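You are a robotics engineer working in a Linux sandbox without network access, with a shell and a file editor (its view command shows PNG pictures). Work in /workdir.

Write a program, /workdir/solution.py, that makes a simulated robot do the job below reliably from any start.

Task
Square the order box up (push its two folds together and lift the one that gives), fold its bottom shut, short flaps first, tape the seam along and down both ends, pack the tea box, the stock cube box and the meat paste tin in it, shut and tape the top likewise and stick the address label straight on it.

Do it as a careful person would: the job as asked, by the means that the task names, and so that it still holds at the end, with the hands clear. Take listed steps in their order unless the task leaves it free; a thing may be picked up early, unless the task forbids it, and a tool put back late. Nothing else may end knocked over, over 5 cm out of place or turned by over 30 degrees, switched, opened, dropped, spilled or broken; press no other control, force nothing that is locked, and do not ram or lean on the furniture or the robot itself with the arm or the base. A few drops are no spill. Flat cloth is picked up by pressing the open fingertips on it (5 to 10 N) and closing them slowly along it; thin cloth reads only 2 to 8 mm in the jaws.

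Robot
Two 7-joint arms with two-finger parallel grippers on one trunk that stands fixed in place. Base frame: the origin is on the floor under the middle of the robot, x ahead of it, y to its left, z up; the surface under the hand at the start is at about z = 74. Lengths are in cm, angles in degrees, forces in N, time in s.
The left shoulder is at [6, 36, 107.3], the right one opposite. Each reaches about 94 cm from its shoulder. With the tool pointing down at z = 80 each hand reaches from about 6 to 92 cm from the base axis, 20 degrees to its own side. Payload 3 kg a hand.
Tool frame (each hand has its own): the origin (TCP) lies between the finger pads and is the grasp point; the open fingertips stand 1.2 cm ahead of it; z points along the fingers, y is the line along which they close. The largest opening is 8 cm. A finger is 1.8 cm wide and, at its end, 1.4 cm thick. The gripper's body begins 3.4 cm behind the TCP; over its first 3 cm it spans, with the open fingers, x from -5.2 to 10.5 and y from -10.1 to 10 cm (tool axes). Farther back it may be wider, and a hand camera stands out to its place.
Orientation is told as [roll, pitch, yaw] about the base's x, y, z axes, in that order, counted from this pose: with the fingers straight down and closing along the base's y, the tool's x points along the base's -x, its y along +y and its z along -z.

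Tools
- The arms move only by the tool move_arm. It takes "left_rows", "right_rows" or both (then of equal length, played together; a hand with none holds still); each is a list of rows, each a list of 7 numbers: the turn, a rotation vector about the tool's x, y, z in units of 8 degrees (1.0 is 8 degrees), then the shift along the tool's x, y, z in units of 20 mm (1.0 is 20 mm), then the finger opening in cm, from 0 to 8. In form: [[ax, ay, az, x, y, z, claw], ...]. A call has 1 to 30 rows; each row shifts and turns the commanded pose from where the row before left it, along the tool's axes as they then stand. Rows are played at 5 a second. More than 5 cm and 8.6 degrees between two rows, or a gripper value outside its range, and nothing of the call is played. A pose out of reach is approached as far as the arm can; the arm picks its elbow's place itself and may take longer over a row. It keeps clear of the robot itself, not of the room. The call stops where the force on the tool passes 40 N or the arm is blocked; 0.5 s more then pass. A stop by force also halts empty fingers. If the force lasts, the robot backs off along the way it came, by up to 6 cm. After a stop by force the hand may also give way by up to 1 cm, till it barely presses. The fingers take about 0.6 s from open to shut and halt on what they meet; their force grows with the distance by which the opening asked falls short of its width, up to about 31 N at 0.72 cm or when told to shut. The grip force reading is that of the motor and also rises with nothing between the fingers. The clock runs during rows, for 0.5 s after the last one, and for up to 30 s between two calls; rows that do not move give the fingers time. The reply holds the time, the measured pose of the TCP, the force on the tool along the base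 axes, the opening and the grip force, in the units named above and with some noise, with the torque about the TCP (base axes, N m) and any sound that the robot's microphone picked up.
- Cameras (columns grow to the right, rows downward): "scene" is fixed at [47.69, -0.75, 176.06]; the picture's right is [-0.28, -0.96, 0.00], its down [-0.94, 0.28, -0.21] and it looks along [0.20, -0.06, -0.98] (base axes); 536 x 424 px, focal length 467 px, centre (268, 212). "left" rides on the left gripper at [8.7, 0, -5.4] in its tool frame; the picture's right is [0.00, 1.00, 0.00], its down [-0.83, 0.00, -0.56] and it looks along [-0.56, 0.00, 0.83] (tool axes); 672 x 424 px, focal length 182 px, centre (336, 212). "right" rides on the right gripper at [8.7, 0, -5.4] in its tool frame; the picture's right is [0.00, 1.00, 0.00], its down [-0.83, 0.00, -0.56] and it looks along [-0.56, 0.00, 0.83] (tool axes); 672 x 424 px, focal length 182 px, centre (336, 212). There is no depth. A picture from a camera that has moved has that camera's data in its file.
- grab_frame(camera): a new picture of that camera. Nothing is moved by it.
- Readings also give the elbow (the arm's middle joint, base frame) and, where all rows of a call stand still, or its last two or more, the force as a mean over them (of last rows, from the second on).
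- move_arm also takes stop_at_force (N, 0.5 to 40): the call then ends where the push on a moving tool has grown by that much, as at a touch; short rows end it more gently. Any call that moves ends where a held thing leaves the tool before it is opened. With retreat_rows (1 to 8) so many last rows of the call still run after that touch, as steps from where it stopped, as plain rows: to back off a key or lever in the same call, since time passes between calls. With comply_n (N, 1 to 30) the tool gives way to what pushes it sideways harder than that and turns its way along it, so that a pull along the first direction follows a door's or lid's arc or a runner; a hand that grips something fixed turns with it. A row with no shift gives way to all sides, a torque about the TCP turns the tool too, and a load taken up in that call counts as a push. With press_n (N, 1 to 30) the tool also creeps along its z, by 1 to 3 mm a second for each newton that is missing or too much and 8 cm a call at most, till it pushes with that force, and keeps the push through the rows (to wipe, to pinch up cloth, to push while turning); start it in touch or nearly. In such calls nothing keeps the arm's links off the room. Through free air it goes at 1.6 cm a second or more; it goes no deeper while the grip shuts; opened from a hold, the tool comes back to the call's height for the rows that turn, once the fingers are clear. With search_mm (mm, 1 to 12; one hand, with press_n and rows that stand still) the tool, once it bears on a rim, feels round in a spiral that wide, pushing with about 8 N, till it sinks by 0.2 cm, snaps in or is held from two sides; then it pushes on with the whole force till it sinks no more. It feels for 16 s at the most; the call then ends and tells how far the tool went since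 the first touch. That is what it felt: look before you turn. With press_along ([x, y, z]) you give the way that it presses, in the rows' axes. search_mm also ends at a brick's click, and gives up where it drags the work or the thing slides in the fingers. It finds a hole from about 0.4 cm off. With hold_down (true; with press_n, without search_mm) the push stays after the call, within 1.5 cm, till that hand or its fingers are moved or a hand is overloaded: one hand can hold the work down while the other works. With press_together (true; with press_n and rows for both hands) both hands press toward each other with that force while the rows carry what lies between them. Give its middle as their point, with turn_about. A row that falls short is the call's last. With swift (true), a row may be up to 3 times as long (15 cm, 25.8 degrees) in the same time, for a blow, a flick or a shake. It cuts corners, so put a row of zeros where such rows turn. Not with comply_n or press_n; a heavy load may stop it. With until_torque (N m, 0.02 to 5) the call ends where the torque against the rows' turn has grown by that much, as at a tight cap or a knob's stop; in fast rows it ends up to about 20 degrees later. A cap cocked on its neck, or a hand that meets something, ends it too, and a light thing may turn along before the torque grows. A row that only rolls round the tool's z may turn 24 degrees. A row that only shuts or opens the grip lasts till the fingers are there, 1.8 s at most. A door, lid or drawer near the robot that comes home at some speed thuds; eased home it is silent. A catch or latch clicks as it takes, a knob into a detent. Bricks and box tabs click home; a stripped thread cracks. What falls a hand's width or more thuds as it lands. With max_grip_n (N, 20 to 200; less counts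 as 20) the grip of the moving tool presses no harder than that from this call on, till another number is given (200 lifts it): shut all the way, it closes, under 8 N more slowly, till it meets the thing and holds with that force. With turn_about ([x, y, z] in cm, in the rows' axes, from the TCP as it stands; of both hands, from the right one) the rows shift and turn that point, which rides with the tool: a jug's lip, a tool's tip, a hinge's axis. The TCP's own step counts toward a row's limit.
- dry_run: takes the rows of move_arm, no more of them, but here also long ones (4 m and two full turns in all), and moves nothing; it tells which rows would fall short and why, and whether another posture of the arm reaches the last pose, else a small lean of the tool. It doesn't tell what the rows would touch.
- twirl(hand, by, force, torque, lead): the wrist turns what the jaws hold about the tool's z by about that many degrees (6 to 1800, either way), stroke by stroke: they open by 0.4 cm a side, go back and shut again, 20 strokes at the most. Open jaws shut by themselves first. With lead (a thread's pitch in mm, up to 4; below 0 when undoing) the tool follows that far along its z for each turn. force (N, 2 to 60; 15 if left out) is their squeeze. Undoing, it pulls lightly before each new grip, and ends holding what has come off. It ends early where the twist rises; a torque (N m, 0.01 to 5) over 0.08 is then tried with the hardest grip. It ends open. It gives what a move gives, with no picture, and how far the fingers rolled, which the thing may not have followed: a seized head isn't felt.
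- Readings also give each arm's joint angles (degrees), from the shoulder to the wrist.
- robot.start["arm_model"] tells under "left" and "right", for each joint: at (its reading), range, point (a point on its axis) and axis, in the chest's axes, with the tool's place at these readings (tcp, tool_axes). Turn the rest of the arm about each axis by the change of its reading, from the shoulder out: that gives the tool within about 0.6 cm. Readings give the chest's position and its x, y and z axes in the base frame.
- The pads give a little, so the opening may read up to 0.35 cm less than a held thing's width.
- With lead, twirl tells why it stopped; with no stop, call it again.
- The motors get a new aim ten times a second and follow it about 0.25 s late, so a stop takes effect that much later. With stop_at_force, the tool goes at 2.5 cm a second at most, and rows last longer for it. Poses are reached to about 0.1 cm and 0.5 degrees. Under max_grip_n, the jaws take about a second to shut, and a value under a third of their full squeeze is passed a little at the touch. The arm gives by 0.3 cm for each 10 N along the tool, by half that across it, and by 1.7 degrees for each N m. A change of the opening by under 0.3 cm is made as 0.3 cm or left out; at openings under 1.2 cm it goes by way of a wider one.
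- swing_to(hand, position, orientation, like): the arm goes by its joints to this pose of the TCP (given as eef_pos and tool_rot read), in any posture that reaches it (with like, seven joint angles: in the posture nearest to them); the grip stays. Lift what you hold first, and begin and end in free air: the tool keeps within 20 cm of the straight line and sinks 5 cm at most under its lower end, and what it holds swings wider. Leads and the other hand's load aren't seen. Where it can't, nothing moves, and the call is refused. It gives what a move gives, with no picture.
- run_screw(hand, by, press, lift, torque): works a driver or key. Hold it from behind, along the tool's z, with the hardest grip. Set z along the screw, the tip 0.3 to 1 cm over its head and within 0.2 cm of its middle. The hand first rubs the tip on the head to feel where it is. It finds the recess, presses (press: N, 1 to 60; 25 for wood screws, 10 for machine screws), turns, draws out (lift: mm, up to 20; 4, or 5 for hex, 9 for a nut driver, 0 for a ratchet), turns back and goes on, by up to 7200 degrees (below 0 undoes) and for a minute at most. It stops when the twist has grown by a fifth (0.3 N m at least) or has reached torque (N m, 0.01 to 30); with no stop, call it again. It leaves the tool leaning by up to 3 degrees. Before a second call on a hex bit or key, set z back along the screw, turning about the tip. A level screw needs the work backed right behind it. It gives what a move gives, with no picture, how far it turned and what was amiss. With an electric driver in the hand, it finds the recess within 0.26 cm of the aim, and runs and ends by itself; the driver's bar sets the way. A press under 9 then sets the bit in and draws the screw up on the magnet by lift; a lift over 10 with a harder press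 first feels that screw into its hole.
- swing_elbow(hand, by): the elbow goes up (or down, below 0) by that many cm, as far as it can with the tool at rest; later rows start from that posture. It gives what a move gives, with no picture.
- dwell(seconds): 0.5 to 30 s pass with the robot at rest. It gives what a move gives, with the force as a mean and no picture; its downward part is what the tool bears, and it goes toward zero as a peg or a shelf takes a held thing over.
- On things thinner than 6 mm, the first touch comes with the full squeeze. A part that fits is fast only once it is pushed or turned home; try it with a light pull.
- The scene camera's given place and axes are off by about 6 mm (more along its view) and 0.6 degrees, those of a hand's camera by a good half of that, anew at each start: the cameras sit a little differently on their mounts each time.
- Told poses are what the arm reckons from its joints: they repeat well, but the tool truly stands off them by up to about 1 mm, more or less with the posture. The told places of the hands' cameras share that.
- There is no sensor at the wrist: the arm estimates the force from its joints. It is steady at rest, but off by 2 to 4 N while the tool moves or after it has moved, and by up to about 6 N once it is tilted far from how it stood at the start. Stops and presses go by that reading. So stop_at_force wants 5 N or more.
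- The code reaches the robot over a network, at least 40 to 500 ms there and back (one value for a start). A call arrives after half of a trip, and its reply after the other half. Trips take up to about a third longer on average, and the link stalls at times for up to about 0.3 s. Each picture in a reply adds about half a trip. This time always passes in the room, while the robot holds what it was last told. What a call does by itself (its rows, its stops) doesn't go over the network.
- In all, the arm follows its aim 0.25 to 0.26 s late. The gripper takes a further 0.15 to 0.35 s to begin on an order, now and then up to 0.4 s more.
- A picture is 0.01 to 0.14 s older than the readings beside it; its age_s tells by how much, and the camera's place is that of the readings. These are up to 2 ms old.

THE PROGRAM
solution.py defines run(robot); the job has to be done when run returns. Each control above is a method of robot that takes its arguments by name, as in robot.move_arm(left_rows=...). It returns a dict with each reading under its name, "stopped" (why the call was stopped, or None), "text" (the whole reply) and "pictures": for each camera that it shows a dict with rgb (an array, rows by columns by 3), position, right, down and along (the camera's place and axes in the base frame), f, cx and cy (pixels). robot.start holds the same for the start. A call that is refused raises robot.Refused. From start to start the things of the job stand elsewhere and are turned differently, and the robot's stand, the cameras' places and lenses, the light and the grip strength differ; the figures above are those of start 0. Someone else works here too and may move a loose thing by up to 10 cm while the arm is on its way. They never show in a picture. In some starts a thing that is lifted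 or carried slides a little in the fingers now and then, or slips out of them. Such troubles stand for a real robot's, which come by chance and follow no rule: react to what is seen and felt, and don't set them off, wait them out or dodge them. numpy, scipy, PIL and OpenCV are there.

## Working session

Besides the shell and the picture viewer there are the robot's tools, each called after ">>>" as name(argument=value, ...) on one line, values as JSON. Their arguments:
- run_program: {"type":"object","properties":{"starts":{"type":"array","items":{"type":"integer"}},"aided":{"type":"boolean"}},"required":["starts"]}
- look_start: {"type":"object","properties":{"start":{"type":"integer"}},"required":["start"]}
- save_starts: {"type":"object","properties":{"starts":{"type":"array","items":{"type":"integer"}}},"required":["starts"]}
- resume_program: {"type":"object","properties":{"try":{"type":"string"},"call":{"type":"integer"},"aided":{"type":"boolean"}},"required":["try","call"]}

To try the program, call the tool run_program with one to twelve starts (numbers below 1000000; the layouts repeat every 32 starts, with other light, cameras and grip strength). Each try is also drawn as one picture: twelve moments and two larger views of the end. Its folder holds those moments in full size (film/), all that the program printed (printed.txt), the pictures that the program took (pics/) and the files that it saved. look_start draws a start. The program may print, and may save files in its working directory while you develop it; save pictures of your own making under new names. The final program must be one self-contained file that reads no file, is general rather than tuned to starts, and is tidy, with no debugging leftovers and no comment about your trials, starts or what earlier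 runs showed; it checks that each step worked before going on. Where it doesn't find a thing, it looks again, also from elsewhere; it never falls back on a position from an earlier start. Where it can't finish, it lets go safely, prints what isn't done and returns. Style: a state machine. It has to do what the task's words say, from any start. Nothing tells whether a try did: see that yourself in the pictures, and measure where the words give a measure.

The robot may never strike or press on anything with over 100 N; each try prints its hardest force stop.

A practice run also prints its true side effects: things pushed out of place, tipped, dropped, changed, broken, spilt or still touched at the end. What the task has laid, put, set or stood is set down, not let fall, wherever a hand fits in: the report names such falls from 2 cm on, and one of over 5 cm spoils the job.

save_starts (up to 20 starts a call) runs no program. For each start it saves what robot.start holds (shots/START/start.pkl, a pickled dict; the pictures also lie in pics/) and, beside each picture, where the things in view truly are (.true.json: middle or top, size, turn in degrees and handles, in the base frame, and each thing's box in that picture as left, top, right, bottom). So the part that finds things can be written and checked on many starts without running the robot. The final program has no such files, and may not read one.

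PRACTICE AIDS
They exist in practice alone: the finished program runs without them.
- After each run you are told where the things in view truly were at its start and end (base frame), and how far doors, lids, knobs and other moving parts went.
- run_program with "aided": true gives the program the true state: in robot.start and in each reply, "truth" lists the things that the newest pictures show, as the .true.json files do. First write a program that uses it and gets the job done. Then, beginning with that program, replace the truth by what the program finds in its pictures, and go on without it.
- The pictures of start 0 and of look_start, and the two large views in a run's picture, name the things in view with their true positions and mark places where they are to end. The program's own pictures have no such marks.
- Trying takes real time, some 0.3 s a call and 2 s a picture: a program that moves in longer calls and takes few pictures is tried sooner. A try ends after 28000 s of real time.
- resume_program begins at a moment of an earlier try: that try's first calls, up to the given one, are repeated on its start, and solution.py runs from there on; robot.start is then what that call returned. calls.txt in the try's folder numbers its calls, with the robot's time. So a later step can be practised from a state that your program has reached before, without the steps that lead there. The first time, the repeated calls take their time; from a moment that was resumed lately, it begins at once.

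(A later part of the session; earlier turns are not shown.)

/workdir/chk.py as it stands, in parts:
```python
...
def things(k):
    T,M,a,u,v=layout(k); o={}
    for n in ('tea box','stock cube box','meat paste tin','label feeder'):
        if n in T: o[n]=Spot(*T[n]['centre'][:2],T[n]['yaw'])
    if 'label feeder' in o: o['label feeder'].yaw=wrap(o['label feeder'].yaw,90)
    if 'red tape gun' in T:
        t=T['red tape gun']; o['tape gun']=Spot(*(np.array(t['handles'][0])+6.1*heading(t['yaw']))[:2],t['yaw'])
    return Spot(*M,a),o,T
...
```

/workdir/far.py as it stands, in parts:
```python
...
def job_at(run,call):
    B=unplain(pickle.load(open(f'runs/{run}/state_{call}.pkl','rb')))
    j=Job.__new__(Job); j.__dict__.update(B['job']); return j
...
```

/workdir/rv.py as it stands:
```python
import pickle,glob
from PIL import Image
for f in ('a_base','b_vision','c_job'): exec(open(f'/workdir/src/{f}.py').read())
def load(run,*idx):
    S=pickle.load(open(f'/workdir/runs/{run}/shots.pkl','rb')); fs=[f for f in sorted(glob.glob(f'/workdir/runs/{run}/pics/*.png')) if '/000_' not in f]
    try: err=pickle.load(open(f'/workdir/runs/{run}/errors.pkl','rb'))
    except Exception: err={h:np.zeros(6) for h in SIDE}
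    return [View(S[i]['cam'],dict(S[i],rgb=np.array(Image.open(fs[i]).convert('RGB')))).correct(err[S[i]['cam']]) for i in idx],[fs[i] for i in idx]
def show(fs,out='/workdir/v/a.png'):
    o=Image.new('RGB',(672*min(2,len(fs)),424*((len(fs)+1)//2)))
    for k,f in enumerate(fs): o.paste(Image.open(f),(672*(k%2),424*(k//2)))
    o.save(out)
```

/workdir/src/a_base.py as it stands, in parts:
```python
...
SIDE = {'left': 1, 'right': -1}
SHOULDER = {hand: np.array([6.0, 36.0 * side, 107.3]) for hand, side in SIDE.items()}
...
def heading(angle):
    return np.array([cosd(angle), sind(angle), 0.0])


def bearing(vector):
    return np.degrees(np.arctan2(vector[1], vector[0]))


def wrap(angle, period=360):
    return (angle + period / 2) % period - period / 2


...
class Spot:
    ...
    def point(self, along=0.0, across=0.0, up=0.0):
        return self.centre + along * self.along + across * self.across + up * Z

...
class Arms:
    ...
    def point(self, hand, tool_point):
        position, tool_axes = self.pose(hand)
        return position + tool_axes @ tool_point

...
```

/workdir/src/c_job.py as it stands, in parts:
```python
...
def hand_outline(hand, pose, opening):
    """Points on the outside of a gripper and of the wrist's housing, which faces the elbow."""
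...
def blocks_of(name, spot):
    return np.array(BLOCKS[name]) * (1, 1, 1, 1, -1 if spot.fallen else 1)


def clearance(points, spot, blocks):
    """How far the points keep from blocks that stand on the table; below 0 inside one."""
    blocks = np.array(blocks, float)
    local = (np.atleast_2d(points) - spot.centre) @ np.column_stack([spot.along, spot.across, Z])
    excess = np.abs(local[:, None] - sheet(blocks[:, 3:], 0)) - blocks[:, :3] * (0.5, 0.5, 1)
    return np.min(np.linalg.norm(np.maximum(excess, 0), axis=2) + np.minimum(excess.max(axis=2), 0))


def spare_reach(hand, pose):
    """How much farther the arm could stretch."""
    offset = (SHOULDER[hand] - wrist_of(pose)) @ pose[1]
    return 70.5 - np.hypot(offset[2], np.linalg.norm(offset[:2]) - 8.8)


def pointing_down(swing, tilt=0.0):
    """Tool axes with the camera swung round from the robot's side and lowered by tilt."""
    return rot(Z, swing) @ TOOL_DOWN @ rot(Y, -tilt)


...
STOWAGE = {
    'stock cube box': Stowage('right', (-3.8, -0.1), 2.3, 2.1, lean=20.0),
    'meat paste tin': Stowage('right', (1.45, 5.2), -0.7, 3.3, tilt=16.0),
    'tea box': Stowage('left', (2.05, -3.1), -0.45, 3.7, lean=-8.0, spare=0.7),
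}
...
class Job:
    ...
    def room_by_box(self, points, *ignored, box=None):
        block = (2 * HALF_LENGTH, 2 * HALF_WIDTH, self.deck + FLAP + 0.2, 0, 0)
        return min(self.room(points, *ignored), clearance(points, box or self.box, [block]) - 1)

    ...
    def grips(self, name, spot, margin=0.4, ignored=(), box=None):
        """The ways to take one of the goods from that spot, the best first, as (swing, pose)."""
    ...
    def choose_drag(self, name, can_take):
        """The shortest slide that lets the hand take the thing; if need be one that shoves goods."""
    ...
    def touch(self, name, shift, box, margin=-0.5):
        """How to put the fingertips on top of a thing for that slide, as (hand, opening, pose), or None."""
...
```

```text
truly, at the end (base frame, cm): order box middle [60.6, -16.1, 79.2], turned 168.0 degrees; address label middle [63.5, -3.4, 84.5], turned -103.0 degrees; order box front top flap middle [61.5, -11.9, 84.3], turned to 90.2 degrees (shut 90.0, open 0.0); order box right top flap middle [54.4, -5.8, 83.9], turned to 90.4 degrees (shut 90.0, open 0.0); order box back top flap middle [62.7, -3.2, 84.3], turned to 90.3 degrees (shut 90.0, open 0.0); order box right wall middle [50.2, -5.0, 79.2], turned to 87.7 degrees (shut 90.0, open 0.0); order box back wall middle [63.6, 1.0, 79.2], turned to 92.3 degrees (shut 90.0, open 0.0); order box left top flap middle [69.8, -9.4, 83.6], turned to 93.7 degrees (shut 90.0, open 0.0); label feeder middle [69.2, 32.9, 77.7], turned -61.0 degrees
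truly, parts that move: order box back wall turns from 90 (shut) to 0 (open) degrees: 178 at the start, 47.8 to 178 on the way, 92.3 at the end; order box left wall turns from 90 (shut) to 0 (open) degrees: 2 at the start, 2 to 132.2 on the way, 87.7 at the end; order box back bottom flap turns from 90 (shut) to 0 (open) degrees: 0 at the start, 0 to 90.4 on the way, 90 at the end; order box left top flap turns from 90 (shut) to 0 (open) degrees: 0 at the start, 0 to 162.2 on the way, 93.7 at the end; order box left bottom flap turns from 90 (shut) to 0 (open) degrees: 0 at the start, 0 to 157.3 on the way, 89.7 at the end; order box back top flap turns from 90 (shut) to 0 (open) degrees: 0 at the start, 0 to 90.3 on the way, 90.3 at the end; order box front top flap turns from 90 (shut) to 0 (open) degrees: 0 at the start, -0.9 to 90.4 on the way, 90.2 at the end; order box front bottom flap turns from 90 (shut) to 0 (open) degrees: 0 at the start, 0 to 90.4 on the way, 90 at the end
pack: stopped in row 8 (right hand): the held thing left the tool; the commanded pose is now the measured one
The order is packed, taped and labelled.

start 151: the program ran to its end; ended at 991 s after 536 calls; force stops 0; side effects: none; picture: runs/103_start151/film.png
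truly, at the start (base frame, cm): order box middle [66.3, -11.2, 74.2], turned -83.0 degrees; tea box middle [52.8, 8.9, 76.0], turned -30.0 degrees; order box inside top [61.9, -11.7, 82.8], turned -83.0 degrees; stock cube box middle [72.8, -45.7, 75.4], turned -82.0 degrees; meat paste tin middle [58.5, -48.6, 75.9], turned 9.0 degrees; address label middle [73.1, 10.4, 81.5], turned -57.0 degrees; label feeder middle [75.3, 11.8, 77.7], turned -57.0 degrees; order box back bottom flap middle [59.0, -29.2, 75.2], turned to 0.0 degrees (shut 90.0, open 0.0); order box back wall middle [68.3, -28.0, 75.2], turned to 178.0 degrees (shut 90.0, open 0.0); order box back top flap middle [77.7, -26.9, 75.2], turned to 0.0 degrees (shut 90.0, open 0.0); order box front bottom flap middle [57.0, -12.3, 74.2], turned to 0.0 degrees (shut 90.0, open 0.0); order box left wall middle [65.9, -7.7, 74.9], turned to 2.0 degrees (shut 90.0, open 0.0); order box left bottom flap middle [56.9, -8.8, 74.9], turned to 0.0 degrees (shut 90.0, open 0.0); order box left top flap middle [74.8, -6.6, 74.9], turned to 0.0 degrees (shut 90.0, open 0.0); order box front top flap middle [75.6, -10.0, 74.2], turned to 0.0 degrees (shut 90.0, open 0.0); red tape gun middle [67.6, -63.5, 76.9], turned 13.0 degrees
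truly, at the end (base frame, cm): order box middle [63.5, -26.9, 79.2], turned 167.0 degrees; address label middle [66.4, -14.2, 84.5], turned -104.0 degrees; order box right top flap middle [57.4, -16.5, 83.7], turned to 93.1 degrees (shut 90.0, open 0.0); order box front top flap middle [64.4, -22.7, 84.3], turned to 90.2 degrees (shut 90.0, open 0.0); order box back top flap middle [65.7, -14.1, 84.3], turned to 90.3 degrees (shut 90.0, open 0.0); order box right wall middle [53.2, -15.7, 79.2], turned to 87.8 degrees (shut 90.0, open 0.0); order box back wall middle [66.6, -9.8, 79.2], turned to 92.2 degrees (shut 90.0, open 0.0); label feeder middle [75.2, 11.7, 77.7], turned -57.0 degrees
truly, parts that move: order box back bottom flap turns from 90 (shut) to 0 (open) degrees: 0 at the start, 0 to 90.3 on the way, 90 at the end; order box back wall turns from 90 (shut) to 0 (open) degrees: 178 at the start, 47.5 to 178 on the way, 92.2 at the end; order box back top flap turns from 90 (shut) to 0 (open) degrees: 0 at the start, 0 to 90.4 on the way, 90.3 at the end; order box front bottom flap turns from 90 (shut) to 0 (open) degrees: 0 at the start, -0.2 to 90.4 on the way, 90 at the end; order box left wall turns from 90 (shut) to 0 (open) degrees: 2 at the start, 2 to 132.5 on the way, 87.8 at the end; order box left bottom flap turns from 90 (shut) to 0 (open) degrees: 0 at the start, 0 to 165.1 on the way, 89.7 at the end; order box left top flap turns from 90 (shut) to 0 (open) degrees: 0 at the start, -0.3 to 163.9 on the way, 95.3 at the end; order box front top flap turns from 90 (shut) to 0 (open) degrees: 0 at the start, -0.7 to 90.4 on the way, 90.2 at the end
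tape: the tape gun slipped from the jaws
pack: the tea box slipped from the jaws
pack: the tea box slipped from the jaws
The order is packed, taped and labelled.
```

View /workdir/runs/103_start143/film.png

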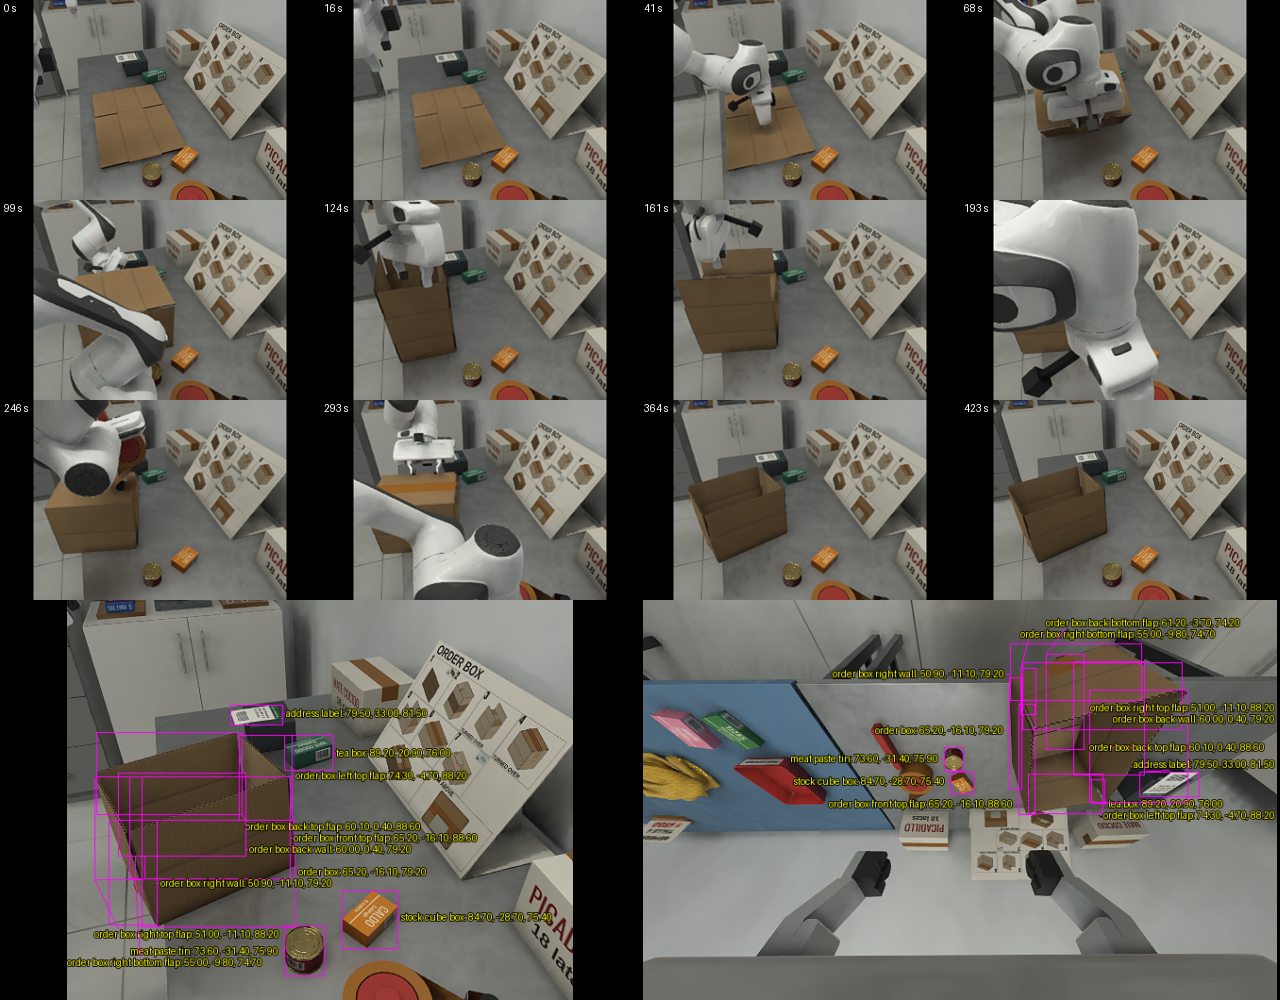

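```bash
cd /workdir; cat lg.sh; cat far.py; tail -n 70 runs/103_start143/log.txt | cut -c1-260; ls -d runs/*start{15,47,79,111}; cat src/d_dev.py
```

```text
#!/bin/bash
# lg.sh run [awk-start-regex] [n] [width]
awk "/${2:-^}/{p=1} p" runs/$1/log.txt | sed -E 's/ q\[[^]]*\]//g; s/(w[0-9.]+( g[0-9]+)?)\[[^]]*\]/\1/g; s/; the commanded pose is now the measured one//; s/\(the readings are from after the stop\)//; s/ [a-z]{2,3}[0-9]+//g' | cut -c1-${4:-170} | head -${3:-40}
from rv import *
def unplain(x):
    if isinstance(x,tuple) and len(x) in(4,5) and isinstance(x[0],str) and x[0]=='Spot': return Spot(*x[1:])
    if isinstance(x,dict): return {k:unplain(v) for k,v in x.items()}
    return x
def job_at(run,call):
    B=unplain(pickle.load(open(f'runs/{run}/state_{call}.pkl','rb')))
    j=Job.__new__(Job); j.__dict__.update(B['job']); return j
if __name__=='__main__':
    j=job_at('097_start116',156); print(j.things,j.box,j.table_edge)
    name='tape gun'; spot=j.things[name]; shift=j.choose_drag(name,j.can_take_gun); print(shift)
    length, width, height, *middle = blocks_of(name, spot)[0]
    top = spot.point(*middle, height) + unit(shift) * 1.2
    hand='right'; ahead=bearing(top-SHOULDER[hand])
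    def room(pose,o): return (min(spare_reach(hand,at) for at in (pose,shifted(pose,shift))), [round(j.room_by_box(hand_outline(hand, at, o), name),1) for at in (pose, shifted(pose, shift / 2), shifted(pose, shift))])
    for lean in (25,32):
      for d in range(0,91,15):
        for cam in (1,-1):
            a=ahead+d
            R=rot(heading(a+90),-lean)@pointing_down(a+cam*90)
            far=np.sign(R[:,1]@heading(a))
            p=placing((0,far*3.5,1.2),top,R)
            r=room(p,7); print(lean,d,cam,round(r[0],1),r[1])
224 t375 l[49.0,14.2,38.9] F[1,2,0] w8.01[0.3,-19.8,-0.5] q[-25,-35,49,138,24,50,9] r[49.0,-29.8,39.0] F[0,1,-2] w8.01[-0.1,-19.8,0.3] q[6,-33,3,148,-2,45,9]  
   things tea[1.0,0.0]err[-0.2,-0.0,0.3] stock[0.0,0.85]err[-0.2,0.1,-7.2] meat[0.0,1.0]err[0.0,0.0,0.0] tape[0.98,1.0]err[0.2,-0.1,-0.1] label[0.98,0.75]err[-0.0,0.3,-89.7]
   BOX p68 open -> open[62.8,-7.8,15.9] [0.75,0.92] err[0.1,-0.0,0.4] bbf90 fbf90 lbf90 lw88 rbf92 ([65.2, -16.1, 79.2], -165.0, 90)
227 t377 l[49.0,14.1,39.0] F[2,1,0] w8.01[-0.4,-20.1,0.3] q[-25,-35,49,138,24,49,10] r[49.0,-29.8,39.0] F[0,1,-2] w8.01[0.0,-19.9,0.3] q[6,-33,3,148,-2,45,9]  
   THING p70 stock cube box [84.9,-28.6,20.0] [0.0,0.71] err[-0.3,0.1,-11.0] ([84.7, -28.7, 75.4], -149.0, 0)
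SETBACK there is no room to slide the stock cube box
230 t380 l[49.0,14.2,39.0] F[2,1,0] w8.01[-0.4,-20.1,0.3] q[-25,-35,49,138,24,49,10]  
231 t380 r[49.0,-29.8,39.0] F[0,1,-2] w8.01[0.0,-19.9,0.3] q[6,-33,3,148,-2,45,9]  
232 t381 l[49.0,14.2,39.0] F[2,1,0] w8.01[-0.4,-20.1,0.3] q[-25,-35,49,138,24,49,10] r[49.0,-29.8,39.0] F[0,1,-2] w8.01[0.0,-19.9,0.3] q[6,-33,3,148,-2,45,9]  
== pack call 232 t381
233 t382 l[49.0,14.2,39.0] F[1,1,1] w8.01[0.4,-19.8,0.1] q[-25,-35,49,138,24,50,10] r[49.1,-29.8,39.0] F[0,1,-1] w8.01[0.0,-19.9,-0.2] q[6,-32,3,148,-2,45,10]  
   things tea[1.0,0.0]err[-0.2,-0.0,-0.1] stock[0.0,0.84]err[-0.2,0.0,-6.2] meat[0.0,1.0]err[0.0,0.0,-0.0] tape[0.98,1.0]err[0.2,-0.1,-0.1] label[0.98,0.74]err[-0.0,0.4,-90.0]
   BOX p72 open -> open[62.8,-7.9,16.0] [0.73,0.89] err[0.1,-0.0,0.5] bbf90 fbf90 lbf90 lw88 rbf92 ([65.2, -16.1, 79.2], -165.0, 90)
236 t384 l[49.0,14.0,39.0] F[2,0,0] w8.01[-0.4,-20.1,-0.2] q[-24,-35,49,138,24,49,9] r[49.0,-30.0,39.0] F[-1,1,-1] w8.01[-0.2,-20.3,-0.1] q[6,-33,3,148,-2,45,10]  
   THING p74 stock cube box [84.9,-28.7,23.8] [0.0,0.83] err[-0.2,0.1,-7.2] ([84.7, -28.7, 75.4], -149.0, 0)
SETBACK there is no room to slide the stock cube box
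239 t386 l[49.0,14.0,39.0] F[2,0,0] w8.01[-0.3,-20.1,-0.2] q[-24,-35,49,138,24,49,9]  
240 t387 r[49.0,-29.9,39.0] F[-1,0,-1] w8.01[-0.2,-20.3,-0.1] q[6,-33,3,148,-2,45,10]  
241 t388 l[49.0,14.0,39.0] F[2,0,0] w8.01[-0.3,-20.1,-0.2] q[-24,-35,49,138,24,49,9] r[49.0,-29.9,39.0] F[-1,0,-1] w8.01[-0.2,-20.3,-0.1] q[6,-33,3,148,-2,45,10]  
== pack call 241 t388
242 t389 l[49.0,14.2,39.0] F[2,0,-1] w8.01[0.2,-20.3,0.1] q[-25,-35,49,138,24,49,10] r[49.0,-29.9,38.9] F[0,1,-1] w8.01[-0.1,-19.8,-0.2] q[6,-33,3,148,-2,45,10]  
   things tea[1.0,0.0]err[-0.2,-0.0,-0.2] stock[0.0,0.88]err[-0.1,0.1,-6.6] meat[0.0,1.0]err[0.1,-0.0,0.0] tape[0.98,1.0]err[0.2,-0.1,-0.1] label[0.98,0.74]err[-0.0,0.4,-89.5]
   BOX p76 open -> open[62.7,-7.9,16.1] [0.73,0.92] err[0.1,-0.0,0.6] bbf90 fbf90 lbf90 lw88 rbf92 ([65.2, -16.1, 79.2], -165.0, 90)
245 t391 l[49.0,14.2,39.0] F[2,0,-1] w8.01[-0.2,-19.7,0.2] q[-25,-35,49,138,24,50,10] r[49.0,-29.8,39.1] F[0,0,-1] w8.01[0.5,-20.0,0.1] q[6,-33,3,148,-1,45,9]  
   THING p78 stock cube box [84.9,-28.7,24.5] [0.0,0.85] err[-0.2,0.1,-6.5] ([84.7, -28.7, 75.4], -149.0, 0)
SETBACK there is no room to slide the stock cube box
248 t393 l[49.0,14.2,39.0] F[2,0,0] w8.01[-0.2,-19.7,0.2] q[-25,-35,49,138,24,50,10]  
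249 t394 r[49.0,-29.8,39.0] F[0,0,-1] w8.01[0.5,-20.0,0.1] q[6,-33,3,148,-1,45,9]  
250 t395 l[49.0,14.2,39.0] F[2,0,-1] w8.01[-0.2,-19.7,0.2] q[-25,-35,49,138,24,50,10] r[49.0,-29.8,39.1] F[0,0,-1] w8.01[0.5,-20.0,0.1] q[6,-33,3,148,-1,45,9]  
== pack call 250 t395
251 t396 l[49.0,14.1,39.0] F[2,0,-1] w8.01[0.4,-19.8,-0.5] q[-25,-35,49,138,24,50,10] r[49.0,-29.8,39.0] F[-1,-1,0] w8.01[-0.3,-20.3,0.0] q[6,-33,3,148,-2,45,10]  
   things tea[1.0,0.0]err[-0.1,-0.0,-0.2] stock[0.44,0.54]- meat[0.0,1.0]err[0.1,-0.0,0.0] tape[0.98,1.0]err[0.2,-0.1,0.1] label[0.98,0.76]err[-0.0,0.3,90.0]
   BOX p80 open -> open[62.7,-7.9,15.9] [0.76,0.9] err[0.1,-0.0,0.4] bbf90 fbf90 lbf90 lw88 rbf92 ([65.2, -16.1, 79.2], -165.0, 90)
254 t398 l[49.0,14.2,39.0] F[1,0,0] w8.01[-0.4,-20.1,0.3] q[-24,-35,48,138,24,49,10] r[49.0,-29.9,39.0] F[0,0,0] w8.01[0.0,-19.6,0.0] q[6,-32,3,148,-2,46,10]  
   THING p82 stock cube box [84.9,-28.7,24.3] [0.0,0.84] err[-0.2,0.1,-6.7] ([84.7, -28.7, 75.4], -149.0, 0)
SETBACK there is no room to slide the stock cube box
257 t400 l[49.0,14.2,39.0] F[1,0,0] w8.01[-0.3,-20.1,0.3] q[-24,-35,48,138,24,49,10]  
258 t401 r[49.0,-29.9,39.0] F[0,0,0] w8.01[0.0,-19.7,0.0] q[6,-33,3,148,-2,46,10]  
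259 t402 l[49.0,14.2,39.0] F[1,0,0] w8.01[-0.3,-20.1,0.3] q[-24,-35,48,138,24,49,10] r[49.0,-29.9,39.0] F[0,0,0] w8.01[0.0,-19.7,0.0] q[6,-33,3,148,-2,46,10]  
== pack call 259 t402
260 t403 l[49.1,14.2,39.0] F[0,0,0] w8.01[0.2,-20.3,0.1] q[-25,-35,49,138,24,49,10] r[49.0,-29.8,39.1] F[-1,-1,-2] w8.01[-0.2,-20.2,0.1] q[6,-33,3,148,-2,45,10]  
   things tea[1.0,0.0]err[-0.1,-0.0,-0.0] stock[0.0,0.75]err[-0.2,0.1,-8.0] meat[0.0,1.0]err[0.1,0.0,-0.0] tape[0.98,1.0]err[0.1,-0.1,-0.2] label[0.98,0.75]err[-0.0,0.4,-89.6]
   BOX p84 open -> open[62.7,-7.9,15.9] [0.72,0.92] err[0.1,-0.0,0.4] bbf90 fbf90 lbf90 lw88 rbf92 ([65.2, -16.1, 79.2], -165.0, 90)
263 t405 l[48.9,14.1,39.0] F[1,0,0] w8.01[-0.2,-19.7,-0.3] q[-24,-35,48,138,24,50,9] r[49.0,-29.8,38.9] F[-2,0,-1] w8.01[0.2,-20.0,0.0] q[6,-33,3,148,-2,45,10]  
   THING p86 stock cube box [84.9,-28.7,23.2] [0.0,0.86] err[-0.2,0.1,-7.8] ([84.7, -28.7, 75.4], -149.0, 0)
SETBACK there is no room to slide the stock cube box
266 t407 l[48.9,14.1,39.0] F[1,0,0] w8.01[-0.2,-19.7,-0.3] q[-24,-35,48,138,24,50,9]  
267 t408 r[49.0,-29.9,38.9] F[-2,-1,-1] w8.01[0.2,-20.0,-0.1] q[6,-33,3,148,-2,45,10]  
268 t409 l[48.9,14.1,39.0] F[1,0,0] w8.01[-0.2,-19.7,-0.3] q[-24,-35,48,138,24,50,9] r[49.0,-29.9,38.9] F[-2,-1,-1] w8.01[0.2,-19.9,-0.1] q[6,-33,3,148,-2,45,10]  
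== pack call 268 t409
269 t410 l[49.0,14.2,39.0] F[1,1,0] w8.01[0.2,-20.3,0.1] q[-25,-35,49,138,24,49,10] r[49.0,-29.8,39.0] F[-2,-2,-1] w8.01[0.2,-19.9,-0.1] q[6,-33,3,148,-2,45,10]  
   things tea[1.0,0.0]err[-0.3,-0.0,-0.1] stock[0.0,0.86]err[-0.2,0.1,-6.9] meat[0.0,1.0]err[-0.0,-0.0,0.0] tape[0.98,1.0]err[0.2,-0.1,-0.0] label[0.98,0.76]err[-0.1,0.4,-89.7]
   BOX p88 open -> open[62.8,-7.9,15.8] [0.76,0.92] err[0.1,-0.0,0.4] bbf90 fbf90 lbf90 lw88 rbf92 ([65.2, -16.1, 79.2], -165.0, 90)
272 t412 l[49.0,14.1,39.0] F[1,1,0] w8.01[-0.2,-19.7,0.2] q[-25,-35,49,138,24,50,10] r[49.0,-29.9,39.0] F[-2,-1,-1] w8.01[0.2,-20.0,-0.1] q[6,-33,3,148,-2,45,10]  
   THING p90 stock cube box [84.9,-28.7,24.3] [0.0,0.87] err[-0.2,0.1,-6.7] ([84.7, -28.7, 75.4], -149.0, 0)
SETBACK there is no room to slide the stock cube box
275 t414 l[49.0,14.1,39.0] F[1,1,1] w8.01[-0.2,-19.7,0.2] q[-25,-35,49,138,24,50,10]  
276 t415 r[49.0,-29.9,39.0] F[-1,-1,-1] w8.01[0.2,-19.9,-0.1] q[6,-33,3,148,-2,45,9]  
277 t416 l[49.0,14.1,39.0] F[1,1,1] w8.01[-0.2,-19.7,0.2] q[-25,-35,49,138,24,50,10] r[49.0,-29.9,39.0] F[-1,-1,-1] w8.01[0.2,-19.9,-0.1] q[6,-33,3,148,-2,45,9]  
== pack call 277 t416
278 t417 l[49.0,14.1,39.0] F[1,1,1] w8.01[0.1,-20.0,-0.1] q[-25,-35,49,138,24,49,10] r[49.0,-29.8,39.0] F[0,0,-1] w8.01[-0.5,-20.3,0.2] q[6,-33,3,148,-2,45,10]  
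   things tea[1.0,0.0]err[-0.2,-0.0,-0.2] stock[0.0,0.8]err[-0.1,0.1,-7.3] meat[0.0,1.0]err[0.1,-0.0,0.0] tape[0.98,0.98]err[0.1,-0.1,-0.1] label[0.98,0.75]err[-0.0,0.4,-89.7]
   BOX p92 open -> open[62.7,-7.9,15.8] [0.77,0.89] err[0.1,-0.1,0.4] bbf90 fbf90 lbf90 lw88 rbf92 ([65.2, -16.1, 79.2], -165.0, 90)
281 t419 l[49.0,14.1,39.0] F[2,1,1] w8.01[0.1,-20.0,-0.1] q[-24,-35,49,138,24,49,10] r[49.0,-29.9,39.0] F[0,0,0] w8.01[0.2,-19.9,-0.1] q[6,-33,3,148,-2,45,9]  
   THING p94 stock cube box [84.9,-28.7,25.1] [0.0,0.85] err[-0.2,0.1,-5.9] ([84.7, -28.7, 75.4], -149.0, 0)
SETBACK there is no room to slide the stock cube box
284 t421 l[49.0,14.1,39.0] F[2,0,1] w8.01[0.0,-20.0,-0.1] q[-24,-35,49,138,24,49,10]  
285 t422 r[49.0,-29.9,39.0] F[0,0,0] w8.01[0.2,-19.9,-0.1] q[6,-33,3,148,-2,45,9]  
286 t423 l[49.0,14.1,39.0] F[2,0,1] w8.01[0.0,-20.0,-0.1] q[-24,-35,49,138,24,49,10] r[49.0,-29.9,39.0] F[0,0,0] w8.01[0.2,-20.0,-0.1] q[6,-33,3,148,-2,45,9]  
END bbf90 fbf90 lbf90 lw88 rbf92 ([65.2, -16.1, 79.2], -165.0, 90)
runs/060_start15
runs/062_start15
runs/075_start47
runs/091_start79

# ================= development harness =================
import pickle, json, base64, traceback, sys
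def astuple(s): return (s.x,s.y,s.yaw)+((1,) if s.fallen else ())
LOG=open('log.txt','w')
def log(*a): print(*a,file=LOG,flush=True)
def r1(v,n=1): return str(np.round(np.asarray(v,float),n).tolist()).replace(', ',',')
class Spy:
    def __init__(s,r,n=0):
        s.r=r; s.start=r.start; s.Refused=r.Refused; s.n=n; s.truth={}; s.npic=0; s.last=None; s.shots=[]; s.note(r.start); s.clock=r.start.get('clock',0); s.tag=''; s.held=s.start['left_wrist_force'][2]>10
    def note(s,o):
        for x in o.get('truth') or []: s.truth[x['name']]=x
    def __getattr__(s,k):
        f=getattr(s.r,k)
        def g(**kw):
            s.n+=1; o=f(**kw); s.note(o)
            if 'left_eef_pos' in o: s.last={a:b for a,b in o.items() if a.endswith(('eef_pos','tool_rot','width'))}
            s.clock=o.get('clock',s.clock)
            if k=='move_arm':
                t=f"{s.n} t{s.clock:.0f}"
                for h in SIDE:
                    if h+'_rows' in kw: t+=f" {h[0]}{r1(np.array(o[h+'_eef_pos'])-[0,0,74])} F{np.round(o[h+'_wrist_force']).astype(int).tolist()} w{o[h+'_width']:.2f}{' g%.0f'%o[h+'_grasp_force'] if o[h+'_grasp_force']>8 else ''}{r1(o[h+'_tool_rot']) if JOINTS else ''}".replace(', ',',')+(f" q{np.round(o[h+'_joint angles']).astype(int).tolist()}".replace(', ',',') if JOINTS or o['stopped'] and 'changed by' not in o['stopped'] else '')
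                if 'left_rows' not in kw and s.held: t+=f" L{np.round(o['left_wrist_force']).astype(int).tolist()}".replace(', ',',')
                if 'left_rows' in kw: s.held=o['left_wrist_force'][2]>10
                ex=[l for l in o['text'].split('\n') if not l.startswith(('left','right','chest','clock','stop'))]
                st=o['stopped'] or ''
                log(t,'TOUCH' if 'changed by as much' in st else st[:200],' | '.join(ex)[:200])
            elif k=='grab_frame':
                p=o['pictures'][kw['camera']]; s.npic+=1
                s.shots.append(dict(n=s.n,cam=kw['camera'],tag=s.tag,truth=o.get('truth'),known=dict(s.truth),last=s.last,**{a:np.array(p[a]) for a in ('position','right','down','along','f','cx','cy')}))
                pickle.dump(s.shots,open('shots.pkl','wb'))
            elif k in('swing_to','swing_elbow'): log(s.n,'swing',kw['hand'],np.round(o[kw['hand']+'_joint angles']).astype(int).tolist())
            elif k=='dry_run': log(s.n,'dry',o['text'][:150])
            return o
        return g
    def state(s):
        o=''
        for n,t in sorted(s.truth.items()):
            if 'now' in t and abs(t['now'])>1.5 and n not in('order box back wall','order box right wall'): o+=''.join(w[0] for w in n.split()[2:])+f"{t['now']:.0f} "
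        t=s.truth.get('order box')
        return o+str(t and (t['centre'],t['yaw'],t['tilt']))
def true_box(T,shape,near):
    t=T['order box']; c=np.array(t['centre'])
    if shape=='flat':
        a=t['yaw']+90; return Spot(*(c-8.5*heading(a+90))[:2],a)
    if shape=='lying':
        a=t['yaw']+90; return Spot(*(c-8.85*cosd(T['order box left wall']['now'])*heading(a+90))[:2],a)
    l,r,k=[np.array(T[f'order box {n} wall']['centre']) for n in ('left','right','back')]
    a=near.yaw+wrap(bearing(l-r)-near.yaw,180)
    return Spot(*((l+r)/2)[:2],a)
def true_thing(T,name):
    if name=='tape gun':
        t=T['red tape gun']; return Spot(*(np.array(t['handles'][0])+6.1*heading(t['yaw']))[:2],t['yaw'])
    if name=='label':
        t=T['address label']; return Spot(*t['centre'][:2],t['yaw']+90)
    t=T[name]; return Spot(*t['centre'][:2],t['yaw'])
# truth checks
SPY=None; SUP=[]
def _err(v,t,per=360):
    d=v.centre-t.centre; return r1([d@t.along,d@t.across,wrap(v.yaw-t.yaw,per)])
_locate=locate
def locate(*a,**k):
    o=_locate(*a,**k); SUP.append(r1(o[1],2)); return o
def _sup():
    o=''.join(SUP); SUP.clear(); return o
def _tag(views,t):
    for s in SPY.shots[-len(views):]: s['tag']=s['tag'] or t
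    pickle.dump(SPY.shots,open('shots.pkl','wb'))
_see_box,_see_thing,_see_label,_see_tape=see_box,see_thing,see_label,see_tape
THINGS=[]
def see_box(views,shapes,yaw,deck):
    if THINGS: log('   things',' '.join(THINGS)); THINGS.clear()
    o=_see_box(views,shapes,yaw,deck); _tag(views,f'box:{shapes[0]}:{int(deck<15)}'); e=''
    try: e='err'+_err(o[1],true_box(SPY.truth,o[0],o[1]),180)+' '+SPY.state()
    except Exception: pass
    log(f'   BOX p{SPY.npic-len(views)}',shapes[0],'->',o and (o[0]+r1(astuple(o[1]))),_sup(),e); return o
def see_thing(views,name,near=None,sure=0.68,anyhow=False):
    o=_see_thing(views,name,near,sure,anyhow); e=''
    try: e='err'+_err(o,true_thing(SPY.truth,name),1 if 'tin' in name else 180)
    except Exception: pass
    if near and sure==0.68 and sys._getframe(1).f_code.co_name=='see': THINGS.append(f"{name.split()[0]}{_sup()}{e if o else '-'}"+(f' MOVED {o.distance(near):.1f}' if o and o.distance(near)>1.5 else '')); return o
    _tag(views,'thing:'+name)
    t=SPY.truth.get({'tape gun':'red tape gun'}.get(name,name))
    log(f'   THING p{SPY.npic-len(views)}',name,o and r1(astuple(o)),_sup(),e,t and (t['centre'],t['yaw'],t['tilt'])); return o
def see_label(views,near,height):
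    o=_see_label(views,near,height); e=''; _tag(views,'label')
    try: e='err'+_err(o,true_thing(SPY.truth,'label'),180)
    except Exception: pass
    t=SPY.truth.get('address label')
    log(f'   LABEL p{SPY.npic-len(views)}',o and r1(astuple(o)),_sup(),e,t and (t['centre'],t['yaw'],t['tilt'])); return o
def see_tape(views,box,deck):
    o=_see_tape(views,box,deck); _tag(views,'tape'); log(f'   TAPE p{SPY.npic-len(views)}',o); return o or TRUE
_see_in_box=see_in_box
def see_in_box(view,name,box):
    o=_see_in_box(view,name,box); _tag([view],'inbox'); t=SPY.truth.get(name); e=''
    if t: d=np.array(t['centre'])-box.centre; e=f"{r1([d@box.along,d@box.across,d[2]])} yaw {wrap(t['yaw']-box.yaw,180):.0f} tilt {t['tilt']}"
    log(f'   INBOX p{SPY.npic-1}',name,o,e); return o
_see_gun_slip=see_gun_slip
def see_gun_slip(views,pose):
    o=_see_gun_slip(views,pose); _tag(views,'slip'); t=SPY.truth.get('red tape gun'); e=''
    if t:
        c,h=[(np.array(q)-pose[0])@pose[1] for q in (t['centre'],t['handles'][0])]; d=unit((h-c)*(1,0,1)); e=f"true {r1(h*(1,0,1)-6.1*d)} {np.degrees(np.arctan2(-d[2],d[0])):.1f}"
    log(f'   SLIP p{SPY.npic-1}',o and (r1(o[0]),round(np.degrees(np.arctan2(o[1][0,2],o[1][0,0])),1)),_sup(),e); return o
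def in_hand(job,hand,name,tag):
    spy=job.arms.robot
    if not spy.truth or not TRUE: return
    job.cameras.look(hand); _tag([0],'held:'+tag); t=spy.truth.get(name); p,R=job.arms.pose(hand)
    if t: log(f'   HELD p{spy.npic-1}',tag,r1((np.array(t['centre'])-p)@R),[r1((np.array(h)-p)@R) for h in t.get('handles',[])],t['yaw'],t['tilt'])
_move=Arms.move
def move(s,path,*a,**k):
    ok=_move(s,path,*a,**k)
    if not ok and not s.reading['stopped']:
        for h in path[-1]:
            miss=np.linalg.norm(s.pose(h)[0]-path[-1][h][0])
            if miss>1:
                t=s.robot.r.dry_run(**{h+'_rows':s.rows(h,[path[-1][h]])})['text']; s.robot.n+=1
                log(f'   SHORT {h} by {miss:.1f} q',np.round(s.reading[h+'_joint angles']).astype(int).tolist(),'elbow',r1(s.reading[h+'_elbow'],0),t[:300].replace('\n',' | '))
    return ok
Arms.move=move
class DevJob(Job):
    def step(s,state):
        spy=s.arms.robot
        d={k:v for k,v in s.__dict__.items() if k not in('arms','cameras')}
        e=dict(errors=s.cameras.errors)
        blob=plain(dict(state=state,job=d,eyes=e,claw=s.arms.claw,aim=s.arms.aim,reading={k:v for k,v in s.arms.reading.items() if k not in('pictures','truth','arm_model')},truth=spy.truth,n=spy.n))
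        pickle.dump(blob,open(f'state_{spy.n}.pkl','wb'))
        log(f'== {state} call {spy.n} t{spy.clock:.0f}')
        if state in STOP and s.started: raise SystemExit
        s.started=True
        try: return super().step(state)
        except Setback as e:
            log('SETBACK',e)
            if HALT: print('SETBACK',state,e); raise SystemExit
            raise
    def hold_edge(s):
        in_hand(s,'right','red tape gun','gun mid'); super().hold_edge()
    def run_tape(s):
        super().run_tape(); in_hand(s,'right','red tape gun','gun done')
    def stow(s,name,entry,goal):
        in_hand(s,STOWAGE[name].hand,name,name); super().stow(name,entry,goal)
    def calibrate(s):
        o=super().calibrate(); pickle.dump(s.cameras.errors,open('errors.pkl','wb')); log('   CAL',s.table_edge,[r1(e,2) for e in s.cameras.errors.values()]); return o
def plain(x):
    if isinstance(x,Spot): return ('Spot',x.x,x.y,x.yaw,x.fallen)
    if isinstance(x,dict): return {k:plain(v) for k,v in x.items()}
    return x
def unplain(x):
    if isinstance(x,tuple) and len(x) in(4,5) and isinstance(x[0],str) and x[0]=='Spot': return Spot(*x[1:])
    if isinstance(x,dict): return {k:unplain(v) for k,v in x.items()}
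    return x
def run(robot):
    B=unplain(pickle.loads(base64.b64decode(RESUME))) if RESUME else None
    if B: B["job"]["bumps"]=Counter(B["job"].get("bumps",{}))
    if B: B["job"]["visits"]=Counter(B["job"].get("visits",{})); B['state']={'label':'take_label'}.get(B['state'],B['state'])
    if B: B["job"]["strips"]=Counter(B["job"].get("strips",{}))
    if B and B["job"].get("blank"): B["job"].setdefault("table_edge",B["job"]["blank"].x-19)
    if B: B["job"].setdefault("handled",{'tape gun'} if B["job"]["gun_home"] else set())
    spy=Spy(robot,B['n'] if B else 0)
    if B: spy.start=B['reading']; spy.truth={**B['truth'],**spy.truth}
    job=DevJob(spy)
    globals()['SPY']=spy
    if B:
        job.__dict__.update(B['job']); job.cameras.__dict__.update(B['eyes']); job.arms.claw=B['claw']; job.arms.aim=B['aim']
    job.started=False
    try:
        if 'experiment' in globals(): experiment(job,spy)
        else: job.run(*([B['state']] if B else []))
    except SystemExit: pass
    except Exception: print(traceback.format_exc()[-900:])
    log('END',spy.state())ls: cannot access 'runs/*start111': No such file or directory
```

```bash
cd /workdir; cat rv.py; cat lay.py | head -60; cat > t.py <<'E'
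from far import *
j=job_at('103_start143',232); print(j.things,j.box,j.bench,j.table_edge)
name='stock cube box'; spot=j.things[name]
for yaw in (20,24,31):
    j.things[name]=replace(spot,yaw=yaw); s=j.things[name]
    print(yaw,[round(w[0]) for w in j.grips(name,s)])
    st=STOWAGE[name]
    for turn in (0,180):
        easy = bearing(s.centre - SHOULDER[st.hand]) - 30 * SIDE[st.hand]
        swing = easy + wrap(s.yaw + turn - easy)
        pose = (s.point(up=st.grip_height) + st.overhang * heading(swing), pointing_down(swing, st.tilt))
        o=hand_outline(st.hand,pose,7.2)
        print('  ',round(swing),round(swing-easy),round(spare_reach('right',pose),1),{n:round(clearance(o,sp,blocks_of(n,sp)),1) for n,sp in j.things.items() if n!=name},round(j.room_by_box(o,*j.things),1))
    shift=j.choose_drag(name,partial(j.grips,name)); print(shift,j.touch(name,shift,j.box,-9))
E
python t.py; grep -A12 "^== pack" runs/091_start79/log.txt | cut -c1-200 | head -30
```

```text
import pickle,glob
from PIL import Image
for f in ('a_base','b_vision','c_job'): exec(open(f'/workdir/src/{f}.py').read())
def load(run,*idx):
    S=pickle.load(open(f'/workdir/runs/{run}/shots.pkl','rb')); fs=[f for f in sorted(glob.glob(f'/workdir/runs/{run}/pics/*.png')) if '/000_' not in f]
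    try: err=pickle.load(open(f'/workdir/runs/{run}/errors.pkl','rb'))
    except Exception: err={h:np.zeros(6) for h in SIDE}
    return [View(S[i]['cam'],dict(S[i],rgb=np.array(Image.open(fs[i]).convert('RGB')))).correct(err[S[i]['cam']]) for i in idx],[fs[i] for i in idx]
def show(fs,out='/workdir/v/a.png'):
    o=Image.new('RGB',(672*min(2,len(fs)),424*((len(fs)+1)//2)))
    for k,f in enumerate(fs): o.paste(Image.open(f),(672*(k%2),424*(k//2)))
    o.save(out)
import pickle,numpy as np,json
def layout(k):
    T={}
    for c in ('scene','left','right'):
        d=json.load(open(f'/workdir/shots/{k}/pics/000_{c}.true.json'))
        for x in (d if isinstance(d,list) else d.get('things',d)): T[x['name']]=x
    if 'order box' in T: t=T['order box']; a=t['yaw']+90; c=np.array(t['centre'][:2]); off=-8.5
    else:
        t=T['order box left wall']; a=np.degrees(np.arctan2(-t['axis'][1],-t['axis'][0])); c=np.array(t['centre'][:2]); off=-12
    r=np.radians(a); u=np.array([np.cos(r),np.sin(r)]); v=np.array([-u[1],u[0]])
    return T,c+off*v,a,u,v
if __name__=='__main__':
  for k in range(32):
    T,M,a,u,v=layout(k)
    o=f"{k:2d} M({M[0]:.0f},{M[1]:3.0f}) a{a:3.0f}"
    for n in ('tea box','label feeder','stock cube box','meat paste tin','red tape gun','order box leaflet'):
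        if n in T: d=np.array(T[n]['centre'][:2])-M; o+=f" {n.split()[-1 if 'leaf' in n else 0][:2]}({d@u:3.0f},{d@v:3.0f})"
    print(o)
{'tea box': Spot(x=np.float64(89.40781318659961), y=np.float64(20.97798913619366), yaw=np.float64(13.309509356563392), fallen=False), 'stock cube box': Spot(x=np.float64(84.94624506179694), y=np.float64(-28.616078333616688), yaw=np.float64(19.999999999999996), fallen=False), 'meat paste tin': Spot(x=np.float64(73.57804422324615), y=np.float64(-31.409448856736873), yaw=np.float64(0.0011718414540949492), fallen=False), 'tape gun': Spot(x=np.float64(74.37379869829999), y=np.float64(-47.585306144659675), yaw=np.float64(9.899952699419693), fallen=False), 'label feeder': Spot(x=np.float64(82.4456231859379), y=np.float64(33.00834227884652), yaw=np.float64(0.291092039720762), fallen=False)} Spot(x=np.float64(62.75151118595389), y=np.float64(-7.842527998451749), yaw=np.float64(15.853812821739865), fallen=False) Spot(x=np.float64(62.5), y=np.float64(-7.883743891901709), yaw=-12, fallen=False) 54.5
20 []
   20 -15 -3.0 {'tea box': np.float64(34.9), 'meat paste tin': np.float64(2.9), 'tape gun': np.float64(3.3), 'label feeder': np.float64(44.7)} 4.4
   200 165 1.4 {'tea box': np.float64(36.6), 'meat paste tin': np.float64(3.1), 'tape gun': np.float64(-0.1), 'label feeder': np.float64(46.3)} 4.5
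== pack call 216 t434
217 t438 l[49.0,14.1,38.9] F[-1,1,1] w8.02[0.0,-19.8,-0.1] q[-1,-25,28,139,4,46,24] r[48.9,-29.8,38.9] F[0,1,0] w8.02[0.2,-20.1,0.1] q[28,-34,-18,148,-19,47,22]  
   things tea[1.0,0.0]err[0.1,0.1,-0.8] stock[0.0,0.81]err[0.3,-0.2,-4.2] meat[0.0,1.0]err[0.3,-0.0,-0.0] tape[0.98,1.0]err[0.0,0.2,-0.3] label[0.97,0.72]err[0.3,0.2,-89.8]
   BOX p60 open -> open[62.7,-7.7,15.1] [0.73,0.92] err[0.2,0.0,0.6] bbf90 fbf90 lbf90 lw88 rbf91 ([65.1, -16.0, 79.2], -166.0, 90)
220 t441 l[49.0,14.4,39.1] F[-1,2,1] w8.02[0.2,-20.2,0.0] q[-1,-26,28,139,4,46,24] r[49.0,-29.7,39.0] F[1,0,0] w8.02[0.3,-20.0,0.0] q[28,-34,-18,147,-19,47,22]  
   THING p62 stock cube box [84.3,-28.6,24.8] [0.0,0.82] err[0.3,-0.2,-6.2] ([84.7, -28.7, 75.4], -149.0, 0)
223 t445 r[82.8,-29.2,26.0] F[-1,1,0] w0.99[8.0,-5.1,-55.2] q[19,41,-20,73,15,58,53]  
224 swing right [19, 41, -20, 74, 15, 58, 53]
225 t448 r[83.0,-29.2,6.1] F[-1,1,0] w0.99[9.0,-5.2,-54.8] q[16,57,-15,76,19,39,50]  
226 t451 r[82.9,-29.2,4.3] F[-2,2,3] w0.99[8.9,-5.2,-54.8] q[16,59,-14,75,19,38,50] TOUCH 
227 t453 r[79.0,-27.2,4.3] F[2,0,7] w0.99[9.1,-5.4,-54.8] q[19,52,-14,88,19,32,50]  
228 t455 r[79.0,-27.2,23.5] F[0,1,-2] w0.99[8.9,-5.2,-54.8] q[22,34,-19,88,14,49,54]  
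== pack call 228 t455
229 t458 l[49.0,14.5,39.0] F[0,0,1] w8.02[0.2,-20.2,0.0] q[-1,-26,28,139,4,46,24] r[49.1,-29.6,39.1] F[1,2,1] w7.98[0.0,-20.0,-0.2] q[28,-34,-18,147,-19,47,23]  
   things tea[0.98,0.0]err[0.1,0.2,-0.8] stock[0.0,0.85]err[0.3,-0.2,-3.6] MOVED 4.1 meat[0.0,1.0]err[0.3,-0.1,-0.0] tape[0.98,1.0]err[0.0,0.2,-0.3] label[0.96,0.71]err[0.3,0.2,-89.9]
   BOX p64 open -> open[62.8,-7.6,15.1] [0.71,0.95] err[0.2,0.1,0.7] bbf90 fbf90 lbf90 lw88 rbf91 ([65.1, -16.0, 79.2], -166.0, 90)
232 t461 l[49.0,14.3,39.0] F[0,0,1] w8.02[-0.1,-19.8,0.1] q[-1,-26,28,139,4,46,24] r[49.1,-29.6,39.1] F[2,2,1] w7.98[0.0,-20.0,-0.2] q[28,-34,-18,147,-19,47,23]  
   THING p66 stock cube box [80.7,-26.8,24.6] [0.0,0.83] err[0.3,-0.1,-5.4] ([81.0, -26.8, 75.4], -150.0, 0)
235 t465 r[82.6,-25.7,22.0] F[-1,0,0] w7.98[0.3,0.2,24.8] q[18,52,-18,58,15,73,-23]  
236 t466 r[82.9,-25.9,22.0] F[0,1,0] w7.98[-0.3,0.1,24.7] q[18,52,-18,57,14,73,-23]  
237 swing right [18, 52, -18, 57, 14, 73, -23]
238 t468 r[82.8,-25.8,13.1] F[0,0,2] w7.98[0.1,-0.1,24.6] q[18,58,-18,61,18,64,-24]  
   THING p68 stock cube box [82.5,-27.5,119.1] [0.45] err[-0.9,1.4,89.1] ([81.0, -26.8, 75.4], -150.0, 0)
SETBACK the stock cube box has been moved
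240 t470 l[49.0,14.3,39.0] F[-2,1,0] w8.02[0.0,-19.8,0.1] q[-1,-26,28,139,4,46,24]  
--
== pack call 242 t473
243 t476 l[49.0,14.4,39.0] F[-1,0,1] w8.02[0.0,-19.8,0.0] q[-1,-26,28,139,4,46,24] r[49.0,-29.6,39.0] F[-1,0,-1] w7.98[0.2,-19.9,0.1] q[28,-34,-18,147,-19,47,22]  
   things tea[1.0,0.0]err[0.1,0.2,-0.6] stock[0.0,0.84]err[0.3,-0.2,-4.0] MOVED 2.0 meat[0.0,1.0]err[0.3,-0.0,0.0] tape[0.98,1.0]err[0.0,0.2,-0.3] label[0.97,0.73]err[0.4,0.1,89.9]
   BOX p69 open -> open[62.8,-7.7,15.1] [0.71,0.92] err[0.2,0.1,0.7] bbf90 fbf90 lbf90 lw88 rbf91 ([65.1, -16.0, 79.2], -166.0, 90)Traceback (most recent call last):
  File "/workdir/t.py", line 14, in <module>
    shift=j.choose_drag(name,partial(j.grips,name)); print(shift,j.touch(name,shift,j.box,-9))
  File "<string>", line 926, in choose_drag
  File "<string>", line 892, in grips
KeyError: 'stock cube box'
```

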